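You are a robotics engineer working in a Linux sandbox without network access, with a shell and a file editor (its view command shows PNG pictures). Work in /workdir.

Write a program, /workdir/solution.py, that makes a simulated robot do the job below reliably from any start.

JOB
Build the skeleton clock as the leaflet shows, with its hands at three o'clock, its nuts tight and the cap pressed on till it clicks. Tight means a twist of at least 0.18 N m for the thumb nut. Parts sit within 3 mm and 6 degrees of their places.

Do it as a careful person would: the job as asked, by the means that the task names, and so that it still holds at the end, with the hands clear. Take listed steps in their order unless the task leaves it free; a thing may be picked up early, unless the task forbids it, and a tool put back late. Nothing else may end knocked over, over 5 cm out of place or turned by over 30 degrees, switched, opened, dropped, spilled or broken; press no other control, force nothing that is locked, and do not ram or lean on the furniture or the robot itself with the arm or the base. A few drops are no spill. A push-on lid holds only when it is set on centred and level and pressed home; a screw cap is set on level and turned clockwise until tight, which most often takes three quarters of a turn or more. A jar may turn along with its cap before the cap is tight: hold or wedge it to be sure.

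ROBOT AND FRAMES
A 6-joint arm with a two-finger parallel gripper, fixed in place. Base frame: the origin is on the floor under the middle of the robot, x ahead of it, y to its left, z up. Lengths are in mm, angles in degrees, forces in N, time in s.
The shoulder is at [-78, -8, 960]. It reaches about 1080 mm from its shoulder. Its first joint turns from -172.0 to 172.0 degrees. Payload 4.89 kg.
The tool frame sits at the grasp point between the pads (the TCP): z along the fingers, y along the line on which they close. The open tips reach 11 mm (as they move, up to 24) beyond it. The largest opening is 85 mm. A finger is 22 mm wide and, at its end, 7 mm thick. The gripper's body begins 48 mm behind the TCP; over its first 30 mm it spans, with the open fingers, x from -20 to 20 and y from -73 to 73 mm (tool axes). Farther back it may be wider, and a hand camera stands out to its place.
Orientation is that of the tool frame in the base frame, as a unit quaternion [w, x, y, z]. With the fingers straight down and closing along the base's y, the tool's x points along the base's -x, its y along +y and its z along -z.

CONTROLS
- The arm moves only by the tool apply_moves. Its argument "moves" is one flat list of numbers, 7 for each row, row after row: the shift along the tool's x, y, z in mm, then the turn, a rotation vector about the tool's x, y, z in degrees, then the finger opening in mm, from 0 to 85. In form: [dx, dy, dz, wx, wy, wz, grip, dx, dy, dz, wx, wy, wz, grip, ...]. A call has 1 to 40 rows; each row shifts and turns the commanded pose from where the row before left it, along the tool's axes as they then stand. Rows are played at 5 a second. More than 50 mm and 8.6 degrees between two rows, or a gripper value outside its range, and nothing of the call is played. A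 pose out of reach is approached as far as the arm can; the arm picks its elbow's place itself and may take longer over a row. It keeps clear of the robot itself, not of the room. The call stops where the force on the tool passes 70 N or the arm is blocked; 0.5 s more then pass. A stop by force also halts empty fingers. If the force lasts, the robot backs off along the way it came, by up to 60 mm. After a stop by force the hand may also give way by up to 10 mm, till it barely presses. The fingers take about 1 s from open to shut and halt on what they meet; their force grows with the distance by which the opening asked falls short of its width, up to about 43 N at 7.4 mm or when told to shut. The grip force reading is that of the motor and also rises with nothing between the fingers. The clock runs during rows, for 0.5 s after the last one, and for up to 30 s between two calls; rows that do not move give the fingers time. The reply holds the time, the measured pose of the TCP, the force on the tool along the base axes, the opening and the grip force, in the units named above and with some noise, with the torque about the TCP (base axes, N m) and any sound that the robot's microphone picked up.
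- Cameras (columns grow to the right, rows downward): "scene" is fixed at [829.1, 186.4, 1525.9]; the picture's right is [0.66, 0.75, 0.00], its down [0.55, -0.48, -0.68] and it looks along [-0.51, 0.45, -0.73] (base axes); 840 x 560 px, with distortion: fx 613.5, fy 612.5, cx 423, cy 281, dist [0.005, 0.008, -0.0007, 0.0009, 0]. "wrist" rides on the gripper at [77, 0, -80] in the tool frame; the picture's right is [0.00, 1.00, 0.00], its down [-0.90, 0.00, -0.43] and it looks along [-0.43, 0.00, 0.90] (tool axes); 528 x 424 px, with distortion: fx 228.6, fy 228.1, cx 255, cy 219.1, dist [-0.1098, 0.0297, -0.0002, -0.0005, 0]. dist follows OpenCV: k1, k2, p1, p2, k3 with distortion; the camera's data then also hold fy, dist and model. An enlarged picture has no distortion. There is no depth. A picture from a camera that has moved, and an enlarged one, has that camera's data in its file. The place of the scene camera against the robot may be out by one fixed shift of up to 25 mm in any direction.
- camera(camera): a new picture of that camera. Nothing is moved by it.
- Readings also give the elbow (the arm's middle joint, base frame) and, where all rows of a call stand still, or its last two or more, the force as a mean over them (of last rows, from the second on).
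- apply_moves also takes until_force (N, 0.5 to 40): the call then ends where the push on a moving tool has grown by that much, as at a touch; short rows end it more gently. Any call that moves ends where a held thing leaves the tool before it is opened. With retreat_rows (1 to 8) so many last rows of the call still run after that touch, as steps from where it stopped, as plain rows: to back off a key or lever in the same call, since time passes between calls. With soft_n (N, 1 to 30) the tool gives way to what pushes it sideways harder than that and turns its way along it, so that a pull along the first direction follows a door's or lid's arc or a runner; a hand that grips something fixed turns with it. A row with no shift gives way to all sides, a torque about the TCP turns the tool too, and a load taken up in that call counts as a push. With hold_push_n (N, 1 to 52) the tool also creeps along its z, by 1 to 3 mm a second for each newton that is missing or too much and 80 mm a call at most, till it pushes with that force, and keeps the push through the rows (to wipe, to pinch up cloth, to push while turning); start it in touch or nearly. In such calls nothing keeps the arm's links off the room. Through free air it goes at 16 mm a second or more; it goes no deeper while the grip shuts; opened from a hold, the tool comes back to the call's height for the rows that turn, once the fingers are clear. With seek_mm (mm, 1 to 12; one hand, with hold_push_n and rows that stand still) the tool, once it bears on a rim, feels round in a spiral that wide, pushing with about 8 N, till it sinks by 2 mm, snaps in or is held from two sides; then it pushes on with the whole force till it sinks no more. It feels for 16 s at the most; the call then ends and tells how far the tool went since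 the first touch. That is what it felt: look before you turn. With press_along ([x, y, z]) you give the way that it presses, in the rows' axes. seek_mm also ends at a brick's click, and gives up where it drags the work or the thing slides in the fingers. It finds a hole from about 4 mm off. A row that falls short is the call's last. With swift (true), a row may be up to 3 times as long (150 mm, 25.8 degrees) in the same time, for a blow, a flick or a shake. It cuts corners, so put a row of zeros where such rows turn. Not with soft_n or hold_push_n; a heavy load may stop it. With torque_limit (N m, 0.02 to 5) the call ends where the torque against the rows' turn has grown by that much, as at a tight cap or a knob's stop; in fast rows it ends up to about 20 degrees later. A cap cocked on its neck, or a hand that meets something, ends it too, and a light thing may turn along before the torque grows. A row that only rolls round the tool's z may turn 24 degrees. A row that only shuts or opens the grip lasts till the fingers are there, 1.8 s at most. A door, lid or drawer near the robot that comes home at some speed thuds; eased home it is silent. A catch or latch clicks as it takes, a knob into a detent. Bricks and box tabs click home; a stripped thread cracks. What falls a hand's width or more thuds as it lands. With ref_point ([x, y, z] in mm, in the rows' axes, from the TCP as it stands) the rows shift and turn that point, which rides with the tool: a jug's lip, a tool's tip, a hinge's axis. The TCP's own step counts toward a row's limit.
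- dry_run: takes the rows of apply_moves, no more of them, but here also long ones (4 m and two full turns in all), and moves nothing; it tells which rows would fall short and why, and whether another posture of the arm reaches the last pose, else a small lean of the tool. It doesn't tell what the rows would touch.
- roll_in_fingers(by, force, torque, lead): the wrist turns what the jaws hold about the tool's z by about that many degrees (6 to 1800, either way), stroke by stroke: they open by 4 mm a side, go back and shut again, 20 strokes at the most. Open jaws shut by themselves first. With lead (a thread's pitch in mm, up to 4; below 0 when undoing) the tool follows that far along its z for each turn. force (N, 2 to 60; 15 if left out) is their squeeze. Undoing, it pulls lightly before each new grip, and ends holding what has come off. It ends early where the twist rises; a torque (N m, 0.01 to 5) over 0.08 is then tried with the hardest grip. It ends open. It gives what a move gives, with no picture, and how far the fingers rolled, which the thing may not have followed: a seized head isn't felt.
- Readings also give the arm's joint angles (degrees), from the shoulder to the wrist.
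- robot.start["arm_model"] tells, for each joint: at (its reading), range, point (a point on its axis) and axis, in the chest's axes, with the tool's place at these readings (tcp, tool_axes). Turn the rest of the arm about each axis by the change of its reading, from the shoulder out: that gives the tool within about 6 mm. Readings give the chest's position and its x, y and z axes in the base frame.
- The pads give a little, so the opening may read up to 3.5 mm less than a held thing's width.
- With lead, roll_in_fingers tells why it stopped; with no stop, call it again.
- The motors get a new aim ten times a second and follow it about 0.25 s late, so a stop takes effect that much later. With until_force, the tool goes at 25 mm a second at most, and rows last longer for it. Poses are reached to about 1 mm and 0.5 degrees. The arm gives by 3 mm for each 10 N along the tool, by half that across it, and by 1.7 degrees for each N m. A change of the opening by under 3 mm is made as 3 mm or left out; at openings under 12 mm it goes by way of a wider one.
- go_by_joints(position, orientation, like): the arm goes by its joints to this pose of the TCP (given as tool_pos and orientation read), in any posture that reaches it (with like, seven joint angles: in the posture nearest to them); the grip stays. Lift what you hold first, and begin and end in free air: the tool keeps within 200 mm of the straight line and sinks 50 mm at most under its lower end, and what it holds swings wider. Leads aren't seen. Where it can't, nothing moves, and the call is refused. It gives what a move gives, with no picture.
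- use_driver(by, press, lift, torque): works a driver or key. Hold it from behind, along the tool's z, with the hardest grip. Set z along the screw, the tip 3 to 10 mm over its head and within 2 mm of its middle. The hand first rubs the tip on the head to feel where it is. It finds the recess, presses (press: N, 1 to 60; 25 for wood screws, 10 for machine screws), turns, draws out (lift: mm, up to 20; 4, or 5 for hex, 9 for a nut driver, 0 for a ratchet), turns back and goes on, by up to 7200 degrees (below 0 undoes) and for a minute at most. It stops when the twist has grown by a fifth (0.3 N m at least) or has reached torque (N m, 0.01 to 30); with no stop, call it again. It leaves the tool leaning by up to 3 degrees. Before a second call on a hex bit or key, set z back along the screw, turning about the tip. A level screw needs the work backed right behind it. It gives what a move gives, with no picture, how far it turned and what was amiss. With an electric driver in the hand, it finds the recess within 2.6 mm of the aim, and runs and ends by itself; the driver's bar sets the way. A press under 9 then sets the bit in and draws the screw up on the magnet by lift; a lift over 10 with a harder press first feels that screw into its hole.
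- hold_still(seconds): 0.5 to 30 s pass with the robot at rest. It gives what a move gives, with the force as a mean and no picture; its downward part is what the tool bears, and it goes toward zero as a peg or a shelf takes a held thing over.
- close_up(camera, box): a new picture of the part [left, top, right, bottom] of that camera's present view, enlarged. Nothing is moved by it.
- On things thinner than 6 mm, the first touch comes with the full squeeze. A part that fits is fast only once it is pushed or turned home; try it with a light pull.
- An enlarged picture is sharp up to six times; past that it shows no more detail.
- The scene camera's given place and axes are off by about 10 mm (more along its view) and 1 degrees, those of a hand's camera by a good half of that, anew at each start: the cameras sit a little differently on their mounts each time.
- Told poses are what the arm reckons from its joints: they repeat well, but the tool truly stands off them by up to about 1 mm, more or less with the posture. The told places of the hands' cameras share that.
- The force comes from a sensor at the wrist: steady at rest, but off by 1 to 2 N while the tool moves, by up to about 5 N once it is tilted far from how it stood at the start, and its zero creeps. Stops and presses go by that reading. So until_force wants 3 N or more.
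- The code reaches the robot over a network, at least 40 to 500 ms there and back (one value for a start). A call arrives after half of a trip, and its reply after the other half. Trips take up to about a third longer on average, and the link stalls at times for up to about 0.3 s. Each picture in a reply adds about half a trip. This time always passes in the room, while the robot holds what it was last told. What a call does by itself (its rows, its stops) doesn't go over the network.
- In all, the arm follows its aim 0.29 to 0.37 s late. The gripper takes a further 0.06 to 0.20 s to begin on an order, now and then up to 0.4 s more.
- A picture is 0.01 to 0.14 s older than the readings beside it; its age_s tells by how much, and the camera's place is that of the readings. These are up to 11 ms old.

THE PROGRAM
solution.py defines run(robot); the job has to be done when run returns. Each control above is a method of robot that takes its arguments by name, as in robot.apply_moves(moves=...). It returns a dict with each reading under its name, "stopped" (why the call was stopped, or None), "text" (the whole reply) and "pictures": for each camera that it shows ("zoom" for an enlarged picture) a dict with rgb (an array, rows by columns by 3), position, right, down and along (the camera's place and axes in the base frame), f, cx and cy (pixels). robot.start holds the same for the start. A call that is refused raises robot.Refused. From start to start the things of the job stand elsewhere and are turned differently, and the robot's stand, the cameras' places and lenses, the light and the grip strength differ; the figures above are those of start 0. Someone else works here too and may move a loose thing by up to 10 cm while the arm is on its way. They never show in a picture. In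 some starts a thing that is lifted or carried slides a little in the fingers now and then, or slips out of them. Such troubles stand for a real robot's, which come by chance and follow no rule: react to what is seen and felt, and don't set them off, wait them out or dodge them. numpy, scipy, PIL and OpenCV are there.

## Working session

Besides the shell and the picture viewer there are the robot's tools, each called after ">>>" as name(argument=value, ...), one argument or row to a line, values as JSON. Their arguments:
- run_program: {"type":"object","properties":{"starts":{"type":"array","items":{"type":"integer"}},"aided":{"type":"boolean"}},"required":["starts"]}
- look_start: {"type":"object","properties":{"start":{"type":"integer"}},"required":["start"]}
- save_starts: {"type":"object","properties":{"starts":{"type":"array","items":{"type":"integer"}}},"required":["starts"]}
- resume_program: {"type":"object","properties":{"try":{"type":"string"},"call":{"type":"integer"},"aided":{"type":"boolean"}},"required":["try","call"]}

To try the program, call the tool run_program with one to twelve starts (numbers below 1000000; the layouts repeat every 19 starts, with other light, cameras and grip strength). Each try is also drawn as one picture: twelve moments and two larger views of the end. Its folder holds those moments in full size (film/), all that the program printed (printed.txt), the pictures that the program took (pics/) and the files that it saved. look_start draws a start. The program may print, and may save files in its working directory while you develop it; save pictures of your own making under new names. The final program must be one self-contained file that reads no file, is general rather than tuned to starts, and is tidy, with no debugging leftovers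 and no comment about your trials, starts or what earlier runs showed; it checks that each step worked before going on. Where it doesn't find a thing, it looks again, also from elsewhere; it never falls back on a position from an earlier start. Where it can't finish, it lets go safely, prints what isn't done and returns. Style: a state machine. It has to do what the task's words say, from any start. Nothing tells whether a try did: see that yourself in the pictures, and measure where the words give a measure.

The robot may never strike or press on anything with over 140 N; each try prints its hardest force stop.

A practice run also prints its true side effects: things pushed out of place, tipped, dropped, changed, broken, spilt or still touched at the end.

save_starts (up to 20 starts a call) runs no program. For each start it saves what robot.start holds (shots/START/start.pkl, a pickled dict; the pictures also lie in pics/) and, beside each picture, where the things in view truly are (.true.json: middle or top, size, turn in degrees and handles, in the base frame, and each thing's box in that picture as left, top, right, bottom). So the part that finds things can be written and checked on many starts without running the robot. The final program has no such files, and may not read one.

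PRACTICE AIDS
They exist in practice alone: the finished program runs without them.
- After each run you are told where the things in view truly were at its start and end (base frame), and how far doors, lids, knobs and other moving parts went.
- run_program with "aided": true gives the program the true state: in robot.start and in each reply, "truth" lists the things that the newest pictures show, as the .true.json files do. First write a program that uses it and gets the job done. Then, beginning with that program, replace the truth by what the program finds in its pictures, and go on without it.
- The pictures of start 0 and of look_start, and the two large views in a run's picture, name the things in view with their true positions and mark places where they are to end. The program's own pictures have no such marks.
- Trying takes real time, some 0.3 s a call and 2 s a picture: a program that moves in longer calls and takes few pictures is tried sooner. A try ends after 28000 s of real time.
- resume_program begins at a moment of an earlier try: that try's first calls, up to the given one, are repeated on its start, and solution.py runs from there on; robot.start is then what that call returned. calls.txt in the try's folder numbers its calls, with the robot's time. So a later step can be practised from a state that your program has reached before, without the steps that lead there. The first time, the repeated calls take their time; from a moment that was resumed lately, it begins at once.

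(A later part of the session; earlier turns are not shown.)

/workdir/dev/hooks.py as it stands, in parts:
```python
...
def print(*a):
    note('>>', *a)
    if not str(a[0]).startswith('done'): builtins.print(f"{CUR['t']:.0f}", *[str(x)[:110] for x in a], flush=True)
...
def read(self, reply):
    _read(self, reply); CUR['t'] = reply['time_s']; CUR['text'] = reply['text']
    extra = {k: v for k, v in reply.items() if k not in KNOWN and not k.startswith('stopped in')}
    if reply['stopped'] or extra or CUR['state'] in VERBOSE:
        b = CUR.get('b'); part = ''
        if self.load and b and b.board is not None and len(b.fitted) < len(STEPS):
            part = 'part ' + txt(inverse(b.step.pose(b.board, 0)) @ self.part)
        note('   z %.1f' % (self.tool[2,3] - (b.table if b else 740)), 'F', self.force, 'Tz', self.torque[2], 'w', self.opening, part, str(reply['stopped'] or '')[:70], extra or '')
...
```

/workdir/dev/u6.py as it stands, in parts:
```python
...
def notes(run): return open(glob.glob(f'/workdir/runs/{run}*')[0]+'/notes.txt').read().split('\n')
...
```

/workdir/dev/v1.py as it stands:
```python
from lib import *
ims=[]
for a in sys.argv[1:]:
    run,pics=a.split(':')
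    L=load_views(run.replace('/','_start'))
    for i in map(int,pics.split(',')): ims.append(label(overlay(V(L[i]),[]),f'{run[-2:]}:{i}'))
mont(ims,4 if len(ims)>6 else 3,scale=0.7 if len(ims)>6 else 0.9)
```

>>> run_program(
  starts=[57,58,59,60,61,62,63,64],
)

```text
start 57: the program ran to its end; ended at 1227 s after 616 calls; force stops 0; side effects: none; picture: runs/026_start57/film.png
truly, at the start (base frame, mm): clock backboard middle [372.0, 747.0, 790.0], turned -5.0 degrees; copper gear middle [179.0, 698.0, 748.0], turned 32.0 degrees; steel gear middle [150.0, 780.0, 765.0], turned -133.0 degrees; brass gear middle [168.0, 870.0, 755.0], turned -65.0 degrees; steel bridge middle [618.0, 791.0, 755.0], turned -24.0 degrees; clock dial middle [594.0, 505.0, 752.0], turned 168.0 degrees; hour hand middle [275.0, 554.0, 745.0], turned 110.0 degrees; minute hand middle [173.0, 570.0, 745.0], turned 179.0 degrees; clock bell middle [45.0, 670.0, 750.0], turned -22.0 degrees; thumb nut middle [496.0, 573.0, 747.0], turned -10.0 degrees; thumb nut middle [620.0, 530.0, 748.0], turned -24.0 degrees; thumb nut middle [613.0, 645.0, 747.0], turned -91.0 degrees; brass cap middle [118.0, 708.0, 747.0], turned 170.0 degrees; peg board middle [117.0, 780.0, 752.0], turned 0.0 degrees
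truly, at the end (base frame, mm): clock backboard middle [372.0, 747.0, 790.0], turned -5.0 degrees; copper gear middle [352.0, 678.0, 767.0], turned -17.0 degrees; steel gear middle [385.0, 690.0, 770.0], turned -101.0 degrees; brass gear middle [370.0, 723.0, 774.0], turned -77.0 degrees; steel bridge middle [370.0, 723.0, 794.0], turned -5.0 degrees; clock dial middle [370.0, 722.0, 804.0], turned -5.0 degrees; hour hand middle [385.0, 722.0, 816.0], turned -95.0 degrees; minute hand middle [372.0, 746.0, 826.0], turned -5.0 degrees; clock bell middle [380.0, 831.0, 781.0], turned -50.0 degrees; thumb nut middle [453.0, 715.0, 807.0], turned 35.0 degrees; thumb nut middle [380.0, 830.0, 799.0], turned 48.0 degrees; thumb nut middle [287.0, 730.0, 807.0], turned -25.0 degrees; brass cap middle [370.0, 723.0, 839.0], turned 154.0 degrees; leaflet middle [303.0, 1039.0, 873.0], turned 5.0 degrees; peg board middle [117.0, 780.0, 752.0], turned 0.0 degrees; dial rest middle [651.0, 863.0, 746.0], turned -24.0 degrees
754 SEARCH_CLOCK: the thumb nut is not seen
998 GRASP: the hour hand is no longer where it lay
end 1227 s, real 1261 s, cpu 107, 376 MB, steps 12

start 58: the program ran to its end; ended at 1156 s after 558 calls; force stops 0; side effects: none; picture: runs/026_start58/film.png
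truly, at the start (base frame, mm): clock backboard middle [740.0, 366.0, 790.0], turned -37.0 degrees; copper gear middle [571.0, 472.0, 748.0], turned 47.0 degrees; steel gear middle [670.0, 532.0, 765.0], turned -128.0 degrees; brass gear middle [638.0, 640.0, 756.0], turned 79.0 degrees; steel bridge middle [877.0, 153.0, 755.0], turned -41.0 degrees; clock dial middle [993.0, 245.0, 757.0], turned -123.0 degrees; hour hand middle [538.0, 394.0, 745.0], turned -95.0 degrees; minute hand middle [503.0, 327.0, 745.0], turned -32.0 degrees; clock bell middle [374.0, 559.0, 750.0], turned -67.0 degrees; thumb nut middle [657.0, 169.0, 747.0], turned 65.0 degrees; thumb nut middle [769.0, 164.0, 747.0], turned 117.0 degrees; thumb nut middle [848.0, 104.0, 747.0], turned 146.0 degrees; brass cap middle [470.0, 539.0, 747.0], turned 78.0 degrees
truly, at the end (base frame, mm): clock backboard middle [740.0, 366.0, 790.0], turned -37.0 degrees; copper gear middle [687.0, 318.0, 767.0], turned -1.0 degrees; steel gear middle [721.0, 311.0, 770.0], turned -87.0 degrees; brass gear middle [725.0, 347.0, 774.0], turned 93.0 degrees; steel bridge middle [725.0, 346.0, 794.0], turned -38.0 degrees; clock dial middle [726.0, 347.0, 804.0], turned -38.0 degrees; hour hand middle [737.0, 337.0, 816.0], turned -127.0 degrees; minute hand middle [741.0, 365.0, 826.0], turned -39.0 degrees; clock bell middle [791.0, 432.0, 781.0], turned -93.0 degrees; thumb nut middle [659.0, 397.0, 807.0], turned 129.0 degrees; thumb nut middle [791.0, 296.0, 807.0], turned 163.0 degrees; thumb nut middle [791.0, 432.0, 799.0], turned -150.0 degrees; brass cap middle [725.0, 347.0, 839.0], turned 64.0 degrees; dial rest middle [930.0, 213.0, 746.0], turned -41.0 degrees; leaflet middle [907.0,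 625.0, 873.0], turned -50.0 degrees; peg board middle [585.0, 622.0, 752.0], turned -53.0 degrees
360 GRASP: the thumb nut is no longer where it lay
end 1156 s, real 1224 s, cpu 86, 345 MB, steps 12

start 59: the program ran to its end; ended at 1074 s after 485 calls; force stops 0; side effects: none; picture: runs/026_start59/film.png
truly, at the start (base frame, mm): clock backboard middle [782.0, 322.0, 790.0], turned -40.0 degrees; copper gear middle [499.0, 281.0, 750.0], turned 124.0 degrees; steel gear middle [332.0, 535.0, 751.0], turned 76.0 degrees; brass gear middle [438.0, 636.0, 755.0], turned 63.0 degrees; steel bridge middle [852.0, 66.0, 755.0], turned -34.0 degrees; clock dial middle [928.0, 189.0, 757.0], turned 41.0 degrees; hour hand middle [519.0, 281.0, 745.0], turned 86.0 degrees; minute hand middle [448.0, 482.0, 745.0], turned 156.0 degrees; clock bell middle [396.0, 371.0, 750.0], turned 171.0 degrees; thumb nut middle [682.0, 145.0, 747.0], turned 89.0 degrees; thumb nut middle [764.0, 20.0, 747.0], turned 24.0 degrees; thumb nut middle [944.0, -40.0, 747.0], turned 153.0 degrees; brass cap middle [537.0, 424.0, 747.0], turned -148.0 degrees; peg board middle [554.0, 558.0, 752.0], turned -38.0 degrees
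truly, at the end (base frame, mm): clock backboard middle [782.0, 322.0, 790.0], turned -40.0 degrees; copper gear middle [727.0, 277.0, 767.0], turned 92.0 degrees; steel gear middle [760.0, 268.0, 770.0], turned 103.0 degrees; brass gear middle [766.0, 304.0, 774.0], turned 9.0 degrees; steel bridge middle [767.0, 303.0, 794.0], turned -39.0 degrees; clock dial middle [767.0, 303.0, 804.0], turned -40.0 degrees; hour hand middle [778.0, 294.0, 816.0], turned -129.0 degrees; minute hand middle [782.0, 322.0, 826.0], turned -40.0 degrees; clock bell middle [835.0, 387.0, 781.0], turned 155.0 degrees; thumb nut middle [835.0, 387.0, 799.0], turned 145.0 degrees; thumb nut middle [830.0, 251.0, 807.0], turned 77.0 degrees; thumb nut middle [702.0, 357.0, 807.0], turned -144.0 degrees; brass cap middle [766.0, 304.0, 839.0], turned -138.0 degrees; dial rest middle [896.0, 133.0, 746.0], turned -34.0 degrees; leaflet middle [926.0, 567.0, 873.0], turned -48.0 degrees; peg board middle [554.0, 558.0, 752.0], turned -38.0 degrees
end 1074 s, real 1091 s, cpu 77, 313 MB, steps 12

start 60: the program ran to its end; ended at 1337 s after 529 calls; force stops 0; side effects: none; picture: runs/026_start60/film.png
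truly, at the start (base frame, mm): clock backboard middle [353.0, 671.0, 790.0], turned 1.0 degrees; copper gear middle [48.0, 560.0, 748.0], turned -27.0 degrees; steel gear middle [188.0, 870.0, 751.0], turned -175.0 degrees; brass gear middle [-18.0, 698.0, 755.0], turned -63.0 degrees; steel bridge middle [670.0, 658.0, 755.0], turned 13.0 degrees; clock dial middle [665.0, 848.0, 758.0], turned -30.0 degrees; hour hand middle [168.0, 677.0, 745.0], turned 49.0 degrees; minute hand middle [176.0, 518.0, 745.0], turned -72.0 degrees; clock bell middle [73.0, 889.0, 750.0], turned 41.0 degrees; thumb nut middle [496.0, 645.0, 747.0], turned -40.0 degrees; thumb nut middle [652.0, 581.0, 747.0], turned 57.0 degrees; thumb nut middle [565.0, 544.0, 747.0], turned 76.0 degrees; brass cap middle [65.0, 718.0, 747.0], turned 19.0 degrees
truly, at the end (base frame, mm): clock backboard middle [354.0, 671.0, 790.0], turned 1.0 degrees; copper gear middle [341.0, 601.0, 767.0], turned -82.0 degrees; steel gear middle [372.0, 616.0, 770.0], turned -131.0 degrees; brass gear middle [354.0, 647.0, 774.0], turned -103.0 degrees; steel bridge middle [354.0, 647.0, 794.0], turned 1.0 degrees; clock dial middle [354.0, 647.0, 804.0], turned 1.0 degrees; hour hand middle [369.0, 648.0, 816.0], turned -89.0 degrees; minute hand middle [353.0, 671.0, 826.0], turned 1.0 degrees; clock bell middle [353.0, 755.0, 781.0], turned 31.0 degrees; thumb nut middle [352.0, 755.0, 799.0], turned 32.0 degrees; thumb nut middle [271.0, 646.0, 807.0], turned 103.0 degrees; thumb nut middle [437.0, 648.0, 807.0], turned 123.0 degrees; brass cap middle [354.0, 647.0, 839.0], turned 9.0 degrees; dial rest middle [652.0, 736.0, 746.0], turned 13.0 degrees; peg board middle [67.0, 780.0, 752.0], turned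 0.0 degrees
211 ALIGN: the steel gear slipped out of the fingers
end 1337 s, real 1260 s, cpu 95, 364 MB, steps 12

start 61: the program ran to its end; ended at 1273 s after 585 calls; force stops 0; side effects: none; picture: runs/026_start61/film.png
truly, at the start (base frame, mm): clock backboard middle [866.0, 355.0, 790.0], turned -137.0 degrees; copper gear middle [587.0, 198.0, 748.0], turned -8.0 degrees; steel gear middle [534.0, 540.0, 751.0], turned 174.0 degrees; brass gear middle [644.0, 398.0, 755.0], turned 131.0 degrees; steel bridge middle [867.0, 54.0, 755.0], turned -53.0 degrees; clock dial middle [1033.0, 114.0, 759.0], turned -100.0 degrees; hour hand middle [656.0, 240.0, 745.0], turned -45.0 degrees; minute hand middle [462.0, 364.0, 745.0], turned -120.0 degrees; clock bell middle [660.0, 684.0, 750.0], turned -56.0 degrees; thumb nut middle [797.0, 196.0, 747.0], turned -4.0 degrees; thumb nut middle [771.0, 38.0, 747.0], turned -112.0 degrees; thumb nut middle [972.0, -52.0, 747.0], turned 66.0 degrees; brass cap middle [410.0, 497.0, 747.0], turned 83.0 degrees
truly, at the end (base frame, mm): clock backboard middle [865.0, 355.0, 790.0], turned -137.0 degrees; copper gear middle [828.0, 415.0, 767.0], turned -42.0 degrees; steel gear middle [814.0, 383.0, 770.0], turned 116.0 degrees; brass gear middle [849.0, 373.0, 774.0], turned 126.0 degrees; steel bridge middle [849.0, 373.0, 794.0], turned 43.0 degrees; clock dial middle [849.0, 372.0, 804.0], turned -137.0 degrees; hour hand middle [838.0, 362.0, 816.0], turned 131.0 degrees; minute hand middle [865.0, 355.0, 826.0], turned -137.0 degrees; clock bell middle [922.0, 293.0, 781.0], turned -108.0 degrees; thumb nut middle [788.0, 316.0, 807.0], turned 47.0 degrees; thumb nut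 middle [910.0, 429.0, 807.0], turned -41.0 degrees; thumb nut middle [922.0, 293.0, 799.0], turned 99.0 degrees; brass cap middle [849.0, 372.0, 839.0], turned 53.0 degrees; leaflet middle [1085.0, 485.0, 873.0], turned -44.0 degrees; peg board middle [634.0, 541.0, 752.0], turned -46.0 degrees; dial rest middle [931.0, 103.0, 746.0], turned -53.0 degrees
794 GRASP: the thumb nut is no longer where it lay
896 RUN_DOWN: the arm did not get where it was sent (it fell short)
end 1272 s, real 1341 s, cpu 90, 380 MB, steps 12

start 62: the program ran to its end; ended at 1043 s after 480 calls; force stops 0; side effects: none; picture: runs/026_start62/film.png
truly, at the start (base frame, mm): clock backboard middle [680.0, 324.0, 790.0], turned 137.0 degrees; copper gear middle [445.0, 693.0, 762.0], turned 95.0 degrees; steel gear middle [434.0, 375.0, 751.0], turned 13.0 degrees; brass gear middle [478.0, 267.0, 755.0], turned -172.0 degrees; steel bridge middle [884.0, 67.0, 755.0], turned -17.0 degrees; clock dial middle [1018.0, 171.0, 755.0], turned 153.0 degrees; hour hand middle [463.0, 382.0, 745.0], turned 31.0 degrees; minute hand middle [499.0, 420.0, 745.0], turned 16.0 degrees; clock bell middle [413.0, 553.0, 750.0], turned -2.0 degrees; thumb nut middle [724.0, 114.0, 747.0], turned -148.0 degrees; thumb nut middle [714.0, 41.0, 747.0], turned 100.0 degrees; thumb nut middle [781.0, -38.0, 747.0], turned 149.0 degrees; brass cap middle [352.0, 617.0, 747.0], turned 153.0 degrees
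truly, at the end (base frame, mm): clock backboard middle [680.0, 324.0, 790.0], turned 137.0 degrees; copper gear middle [738.0, 366.0, 767.0], turned 77.0 degrees; steel gear middle [705.0, 377.0, 770.0], turned 52.0 degrees; brass gear middle [697.0, 342.0, 774.0], turned -164.0 degrees; steel bridge middle [697.0, 341.0, 794.0], turned -43.0 degrees; clock dial middle [696.0, 342.0, 804.0], turned 137.0 degrees; hour hand middle [686.0, 352.0, 816.0], turned 47.0 degrees; minute hand middle [680.0, 323.0, 826.0], turned 137.0 degrees; clock bell middle [623.0, 263.0, 781.0], turned -30.0 degrees; thumb nut middle [757.0, 285.0, 807.0], turned -99.0 degrees; thumb nut middle [636.0, 398.0, 807.0], turned 174.0 degrees; thumb nut middle [623.0, 262.0, 799.0], turned -144.0 degrees; brass cap middle [696.0, 341.0, 839.0], turned 87.0 degrees; leaflet middle [882.0, 537.0, 873.0], turned -55.0 degrees; dial rest middle [907.0, 143.0, 746.0], turned -17.0 degrees; peg board middle [523.0, 609.0, 752.0], turned -41.0 degrees
end 1043 s, real 1094 s, cpu 74, 301 MB, steps 12

start 63: the program ran to its end; ended at 1410 s after 683 calls; force stops 0; side effects: none; picture: runs/026_start63/film.png
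truly, at the start (base frame, mm): clock backboard middle [848.0, 323.0, 790.0], turned -127.0 degrees; copper gear middle [488.0, 322.0, 748.0], turned 177.0 degrees; steel gear middle [556.0, 269.0, 751.0], turned -55.0 degrees; brass gear middle [493.0, 482.0, 755.0], turned 22.0 degrees; steel bridge middle [927.0, 32.0, 755.0], turned -42.0 degrees; clock dial middle [1072.0, 87.0, 757.0], turned -30.0 degrees; hour hand middle [652.0, 293.0, 745.0], turned -7.0 degrees; minute hand middle [439.0, 420.0, 745.0], turned 10.0 degrees; clock bell middle [707.0, 566.0, 750.0], turned 28.0 degrees; thumb nut middle [778.0, 93.0, 747.0], turned 40.0 degrees; thumb nut middle [818.0, -48.0, 747.0], turned -123.0 degrees; thumb nut middle [783.0, 157.0, 747.0], turned 13.0 degrees; brass cap middle [443.0, 530.0, 747.0], turned -95.0 degrees
truly, at the end (base frame, mm): clock backboard middle [848.0, 323.0, 790.0], turned -127.0 degrees; copper gear middle [800.0, 376.0, 767.0], turned 149.0 degrees; steel gear middle [793.0, 342.0, 770.0], turned -79.0 degrees; brass gear middle [828.0, 338.0, 774.0], turned 3.0 degrees; steel bridge middle [828.0, 338.0, 794.0], turned 53.0 degrees; clock dial middle [828.0, 338.0, 804.0], turned -127.0 degrees; hour hand middle [819.0, 326.0, 816.0], turned 143.0 degrees; minute hand middle [541.0, 368.0, 745.0], turned 102.0 degrees; clock bell middle [914.0, 274.0, 781.0], turned -22.0 degrees; thumb nut middle [915.0, 273.0, 799.0], turned 66.0 degrees; thumb nut middle [778.0, 272.0, 807.0], turned -60.0 degrees; thumb nut middle [878.0, 404.0, 807.0], turned 77.0 degrees; brass cap middle [443.0, 530.0, 747.0], turned -95.0 degrees; leaflet middle [996.0, 512.0, 873.0], turned -45.0 degrees; dial rest middle [980.0, 92.0,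 746.0], turned -42.0 degrees; peg board middle [558.0, 516.0, 752.0], turned -46.0 degrees
141 ALIGN: the copper gear slipped out of the fingers
416 ALIGN: the dial slipped out of the fingers
923 ALIGN: the bell slipped out of the fingers
1252 ALIGN: the minute hand slipped out of the fingers
1273 GRASP: the fingers closed to 5.9 mm, not on the minute hand
1293 GRASP: the fingers closed to 6.3 mm, not on the minute hand
1312 GRASP: the fingers closed to 5.9 mm, not on the minute hand
1332 GRASP: the fingers closed to 6.3 mm, not on the minute hand
1352 GRASP: the fingers closed to 5.9 mm, not on the minute hand
1372 GRASP: the fingers closed to 5.9 mm, not on the minute hand
1389 GRASP: the fingers closed to 5.9 mm, not on the minute hand
1407 GRASP: the fingers closed to 5.9 mm, not on the minute hand
1407 not done: minute hand at twelve, cap
end 1410 s, real 1401 s, cpu 134, 388 MB, steps 10

start 64: the program ran to its end; ended at 1266 s after 673 calls; force stops 0; side effects: none; picture: runs/026_start64/film.png
truly, at the start (base frame, mm): clock backboard middle [360.0, 737.0, 790.0], turned -7.0 degrees; copper gear middle [145.0, 600.0, 748.0], turned -110.0 degrees; steel gear middle [62.0, 546.0, 751.0], turned -31.0 degrees; brass gear middle [136.0, 797.0, 769.0], turned -82.0 degrees; steel bridge middle [591.0, 608.0, 755.0], turned -17.0 degrees; clock dial middle [599.0, 744.0, 758.0], turned 71.0 degrees; hour hand middle [148.0, 679.0, 745.0], turned -25.0 degrees; minute hand middle [60.0, 681.0, 745.0], turned 162.0 degrees; clock bell middle [-139.0, 732.0, 750.0], turned 124.0 degrees; thumb nut middle [386.0, 561.0, 747.0], turned 170.0 degrees; thumb nut middle [562.0, 518.0, 747.0], turned -66.0 degrees; thumb nut middle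 [722.0, 627.0, 747.0], turned -176.0 degrees; brass cap middle [34.0, 565.0, 747.0], turned 154.0 degrees
truly, at the end (base frame, mm): 
128 GRASP: the copper gear is no longer where it lay
446 ALIGN: the dial slipped out of the fingers
811 ALIGN: the bell slipped out of the fingers
888 SEARCH_CLOCK: the bell is not seen
968 SEARCH_CLOCK: the bell is not seen
1041 SEARCH_CLOCK: the bell is not seen
1115 SEARCH_CLOCK: the bell is not seen
1189 SEARCH_CLOCK: the bell is not seen
1263 SEARCH_CLOCK: the bell is not seen
1263 not done: bell, bell's thumb nut, hour hand at three, minute hand at twelve, cap
end 1266 s, real 1236 s, cpu 160, 397 MB, steps 7
```

```bash
cd /workdir/dev; sed -n '/minute hand slipped/,$p' ../runs/026_start63/notes.txt | grep -vE "grasp       z|board n" | cut -c1-170 | head -14; grep -B2 "slipped" ../runs/026_start6[034]/notes.txt | grep "   z " | cut -c20-175; sed -n '/bell slipped/,$p' ../runs/026_start64/notes.txt | grep -vE "grasp       z|board n" | cut -c1-170 | head -18; grep -h "final" ../runs/026*/notes.txt | cut -c18-; grep -A1 "travel fail" ../runs/026_start61/notes.txt | cut -c1-700
```

```text
 1252.4 align    >> ALIGN: the minute hand slipped out of the fingers
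 1252.4 recover  -- minute hand at twelve pic 164
 1254.0 verify   -- minute hand at twelve pic 164
 1260.8 verify     on pin [-0.36  0.24 79.05] tilt 0.1 yaw -88.0 0.35
 1260.8 choose_g -- minute hand at twelve pic 167
 1260.8 choose_g    minute hand [829.11 338.03 819.43] tilt 0.1 yaw 145.0 0.35 lean 0 posture [740. -34.] spot None
 1260.8 grasp    -- minute hand at twelve pic 167
 1272.9 grasp    >> GRASP: the fingers closed to 5.9 mm, not on the minute hand
 1272.9 recover  -- minute hand at twelve pic 168
 1274.2 verify   -- minute hand at twelve pic 168
 1280.0 verify     on pin [-0.38  0.2  78.9 ] tilt 0.0 yaw -88.1 0.36
 1280.0 choose_g -- minute hand at twelve pic 171
 1280.0 choose_g    minute hand [829.03 338.16 819.27] tilt 0.0 yaw 144.9 0.36 lean 0 posture [740. -34.] spot None
 1280.0 grasp    -- minute hand at twelve pic 171
/notes.txt-  211.2 align       z 92.8 F [-0.5  0.1 -0.1] Tz 0.0 w 0.0 part [-140.86  200.59   55.6 ] tilt 0.2 yaw 11.6 stopped in row 8: the held thing left
/notes.txt-  140.9 align       z 85.1 F [0.8 0.4 0.3] Tz -0.02 w 0.0 part [ 217.5  -204.78   55.1 ] tilt 0.3 yaw -159.0 stopped in row 5: the held thing lef
/notes.txt-  415.6 align       z 116.3 F [-2.   1.3 -1. ] Tz -0.02 w 0.0 part [148.16  71.94  85.6 ] tilt 3.1 yaw -138.4 stopped in row 40: the held thing l
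/notes.txt-  922.6 align       z 75.2 F [0.4 0.  1. ] Tz -0.01 w 11.5 part [ -98.58 -307.5    53.9 ] tilt 0.4 yaw 124.3 stopped in row 6: the held thing lef
/notes.txt- 1252.4 align       z 82.3 F [0.6 0.2 0.5] Tz -0.01 w 0.0 part [ 120.65 -222.23   55.5 ] tilt 0.2 yaw -144.9 stopped in row 26: the held thing le
/notes.txt-  445.9 align       z 137.5 F [-0.7 -0.5 -0.4] Tz 0.02 w 0.0 part [  0.02   0.2  109.35] tilt 0.2 yaw 2.1 stopped in row 4: the held thing left t
/notes.txt-  811.1 align       z 76.2 F [-0.4 -1.   0.5] Tz 0.03 w 9.5 part [-222.29  -66.07   55.9 ] tilt 0.2 yaw -8.8 stopped in row 23: the held thing le
  811.1 align    >> ALIGN: the bell slipped out of the fingers
  811.1 recover  -- bell pic 115
  813.1 verify   -- bell pic 115
  819.4 verify     on pin None
  819.4 survey   -- bell pic 118
  863.1 survey      thumb nut [561.49 517.91 739.78] tilt 0.5 yaw 0.0 0.83
  863.1 survey      minute hand [102.14 731.3  740.03] tilt 0.8 yaw -178.9 0.76
  863.1 survey      cap [ 33.88 564.96 740.16] tilt 0.5 yaw 0.0 0.75
  863.1 survey      hour hand [142.22 665.47 740.11] tilt 0.8 yaw -24.4 0.74
  863.1 survey      bell [ 52.56 690.71 741.54] tilt 19.8 yaw -0.3 0.43
  863.1 locate   -- bell pic 131
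  876.1 locate   -- bell pic 133
  876.1 search_c -- bell pic 133
  887.6 search_c >> SEARCH_CLOCK: the bell is not seen
  887.6 recover  -- bell pic 137
  887.6 verify   -- bell pic 137
  893.7 verify     on pin None
  893.7 survey   -- bell pic 140
  final hour hand [-0.47  0.3  -0.1 ] tilt 0.1 yaw 0.1 0.00
  final minute hand [-0.28 -0.16  0.42] tilt 0.1 yaw 0.1 0.00
  final hour hand [0.27 0.03 0.02] tilt 0.1 yaw 0.9 0.00
  final minute hand [0.02 0.54 0.79] tilt 0.1 yaw -1.6 0.00
  final hour hand [-0.23 -0.07 -0.97] tilt 0.1 yaw 0.3 0.00
  final minute hand [ 0.38  0.56 -0.41] tilt 0.0 yaw 0.2 0.00
  final hour hand [-0.43  0.24 -1.1 ] tilt 0.1 yaw 0.4 0.00
  final minute hand [ 0.23  0.57 -0.5 ] tilt 0.1 yaw 0.4 0.00
  final hour hand [-0.35 -0.32  0.  ] tilt 0.1 yaw -1.4 0.00
  final minute hand [-0.4  -0.03  1.02] tilt 0.1 yaw -0.6 0.00
  final hour hand [ 0.13 -0.36 -0.36] tilt 0.0 yaw -0.6 0.00
  final minute hand [-0.5  -0.12 -0.27] tilt 0.0 yaw -0.0 0.00
  896.3 run_down   travel fail: wanted [923.22 290.03 836.96] tilt 172.0 yaw -87.0 is [916.5 288.5 828.9] tilt 148.2 yaw 15.0 posture [(np.float64(713.0), np.float64(-148.0)), (np.float64(747.0), np.float64(-134.0)), (np.float64(777.0), np.float64(-121.0)), (np.float64(799.0), np.float64(-110.0)), (np.float64(809.0), np.float64(-99.0)), (np.float64(805.0), np.float64(-88.0))] 197.2] out of reach, approached as far as the arm can: row 1 (row 1: joint 6 at its end (1 is at the shoulder); short by 1.0 mm and 8.0 degrees) joints allow a turn about the tool's z of: [0.0, -350.0] chest position: [0.1, -0.2, 960.1] chest axes: [[1.0, 0.0, 0.0], [0.0, 1.0, 0.0], [0.0, 0.0, 1.0]]
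  896.3 run_down >> RUN_DOWN: the arm did not get where it was sent (it fell short)
```

```bash
cd /workdir/dev && python3 v1.py 026/63:164,165,167 026/64:131,132,133,119,120,123,124,127,128
```

```text
(no output)
```

View /tmp/a.png

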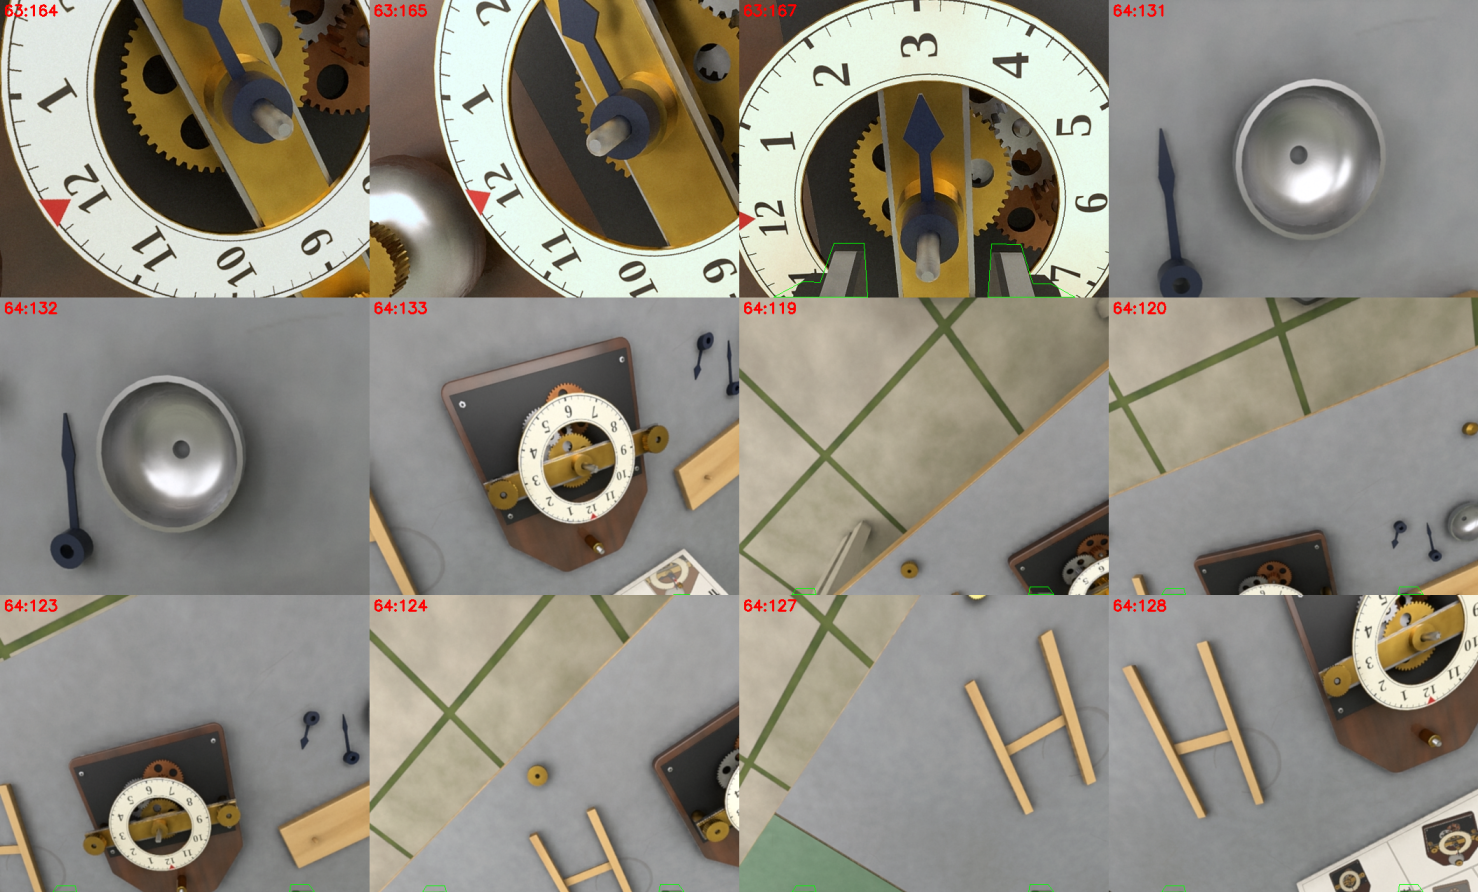

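```bash
cd /workdir/dev && python3 - <<'E'
import glob,re,collections
sc=collections.defaultdict(list)
for f in sorted(glob.glob('../runs/02[1-6]_*/notes.txt')):
    N=open(f).read().split('\n')
    for i,l in enumerate(N):
        if '>> done:' in l: sc[l.split('done: ')[1]].append(float(N[i-1].split()[-1]))
for k,v in sc.items(): print(k,len(v),sorted(v)[:5],'median',sorted(v)[len(v)//2])
E
grep -B22 "travel fail" ../runs/026_start61/notes.txt | cut -c1-190 | head -22; grep -A12 "travel fail" ../runs/026_start61/notes.txt | tail -11 | cut -c1-150; head -3 ../runs/026_start61/calls.txt | cut -c1-300
```

```text
copper gear 38 [0.65, 0.65, 0.66, 0.67, 0.69] median 0.72
steel gear 35 [0.66, 0.66, 0.66, 0.66, 0.67] median 0.73
brass gear 35 [0.55, 0.55, 0.56, 0.56, 0.56] median 0.58
bridge 35 [0.47, 0.49, 0.5, 0.5, 0.5] median 0.53
dial 33 [0.63, 0.64, 0.64, 0.64, 0.64] median 0.65
left thumb nut 33 [0.54, 0.55, 0.55, 0.55, 0.56] median 0.58
right thumb nut 32 [0.52, 0.54, 0.55, 0.55, 0.55] median 0.58
bell 32 [0.36, 0.37, 0.37, 0.37, 0.38] median 0.43
bell's thumb nut 30 [0.59, 0.62, 0.62, 0.63, 0.64] median 0.67
hour hand at three 25 [0.42, 0.43, 0.44, 0.44, 0.45] median 0.47
minute hand at twelve 22 [0.38, 0.38, 0.42, 0.43, 0.44] median 0.47
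cap 23 [0.41, 0.42, 0.42, 0.43, 0.43] median 0.48
  861.8 grasp    -- bell's thumb nut pic 111
  870.2 grasp       z 70.8 F [ 1.1  0.4 -0.5] Tz 0.06 w 38.0   
  871.9 grasp       z 50.9 F [1.3 0.2 0.5] Tz 0.1 w 38.0   
  872.9 grasp       z 50.1 F [1.1 0.6 0.2] Tz 0.04 w 38.0   
  873.7 grasp       z 49.9 F [ 0.9 -0.2  0.3] Tz 0.08 w 38.0   
  876.0 grasp       z 30.8 F [ 1.  -0.1  0.6] Tz 0.09 w 38.0   
  877.4 grasp       z 30.6 F [1.  0.3 0.2] Tz 0.06 w 25.2   
  877.4 grasp      target [1058.31  -41.63  740.33] tilt 0.0 yaw 0.0
  877.4 align    -- bell's thumb nut pic 112
  884.2 align      board n 4 moved [-0.07  0.2   0.  ] -0.04 miss 0.18 max 0.22
  884.2 align      in hand pic 113 d [-0.21  0.03 -0.13] rot [ 0.   -0.08  0.01] score 0.75
  885.6 insert   -- bell's thumb nut pic 114
  887.5 insert      z 88.9 F [1.2 0.4 5.6] Tz 0.17 w 25.2 part [ 0.98  0.43 58.31] tilt 0.0 yaw -179.9  
  887.5 start_th -- bell's thumb nut pic 114
  890.7 start_th    z 88.3 F [-0.3  0.1  5.6] Tz 0.08 w 25.2 part [ 1.07  0.28 57.73] tilt 0.2 yaw 115.8  {'out of reach, approached as far as the arm can': 'row 13 (row 13: joint 6 at its e
  891.5 start_th    z 88.3 F [ 0.2  0.  -5.6] Tz 0.07 w 25.2 part [ 1.1   0.23 57.69] tilt 0.2 yaw 115.7  
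  892.4 start_th    z 88.3 F [-1.  -0.2 -2.2] Tz 0.06 w 25.2 part [ 1.06  0.26 57.7 ] tilt 0.1 yaw 115.7  
  893.6 start_th    z 88.4 F [ 0.4  0.  -0.2] Tz 0.05 w 35.2   
  893.6 run_down -- bell's thumb nut pic 114
  894.6 run_down    z 88.7 F [ 0.1 -0.3 -0.2] Tz 0.07 w 35.2   {'out of reach, approached as far as the arm can': 'row 1 (row 1: joint 6 at its end (1 is at the shoulder); short by 2.0 mm an
  895.5 run_down    z 88.7 F [-0.3 -0.1  0.1] Tz 0.05 w 35.2   {'out of reach, approached as far as the arm can': 'row 1 (row 1: joint 6 at its end (1 is at the shoulder); short by 1.0 mm an
  896.3 run_down    z 88.6 F [ 0.2  0.1 -0.2] Tz 0.04 w 35.2   {'out of reach, approached as far as the arm can': 'row 1 (row 1: joint 6 at its end (1 is at the shoulder); short by 1.0 mm an
  896.3 recover  -- bell's thumb nut pic 114
  896.3 verify   -- bell's thumb nut pic 114
  907.5 verify     board n 3 moved [0.25 0.19 0.  ] -0.17 miss 0.18 max 0.24
  907.5 verify     on pin [-0.01  0.15 57.51] tilt 0.0 yaw -0.0 0.79
  907.5 run_down -- bell's thumb nut pic 117
  912.5 run_down    z 87.7 F [0.3 0.1 0.4] Tz 0.0 w 35.6   
  913.8 run_down    z 99.6 F [0.  0.3 0.3] Tz -0.01 w 35.6   
  914.6 run_down    z 99.2 F [0.8 0.  0.3] Tz 0.01 w 35.6   
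  915.5 run_down    z 99.5 F [0.6 0.1 0.3] Tz 0.02 w 35.6   
  917.5 run_down    z 87.1 F [0.3 0.2 0.5] Tz 0.0 w 35.6   
  923.2 run_down    z 86.9 F [-0.3 -4.1  0.3] Tz 0.06 w 24.8   
1 5.7 s apply_moves
2 5.8 s close_up
3 8.4 s apply_moves
```

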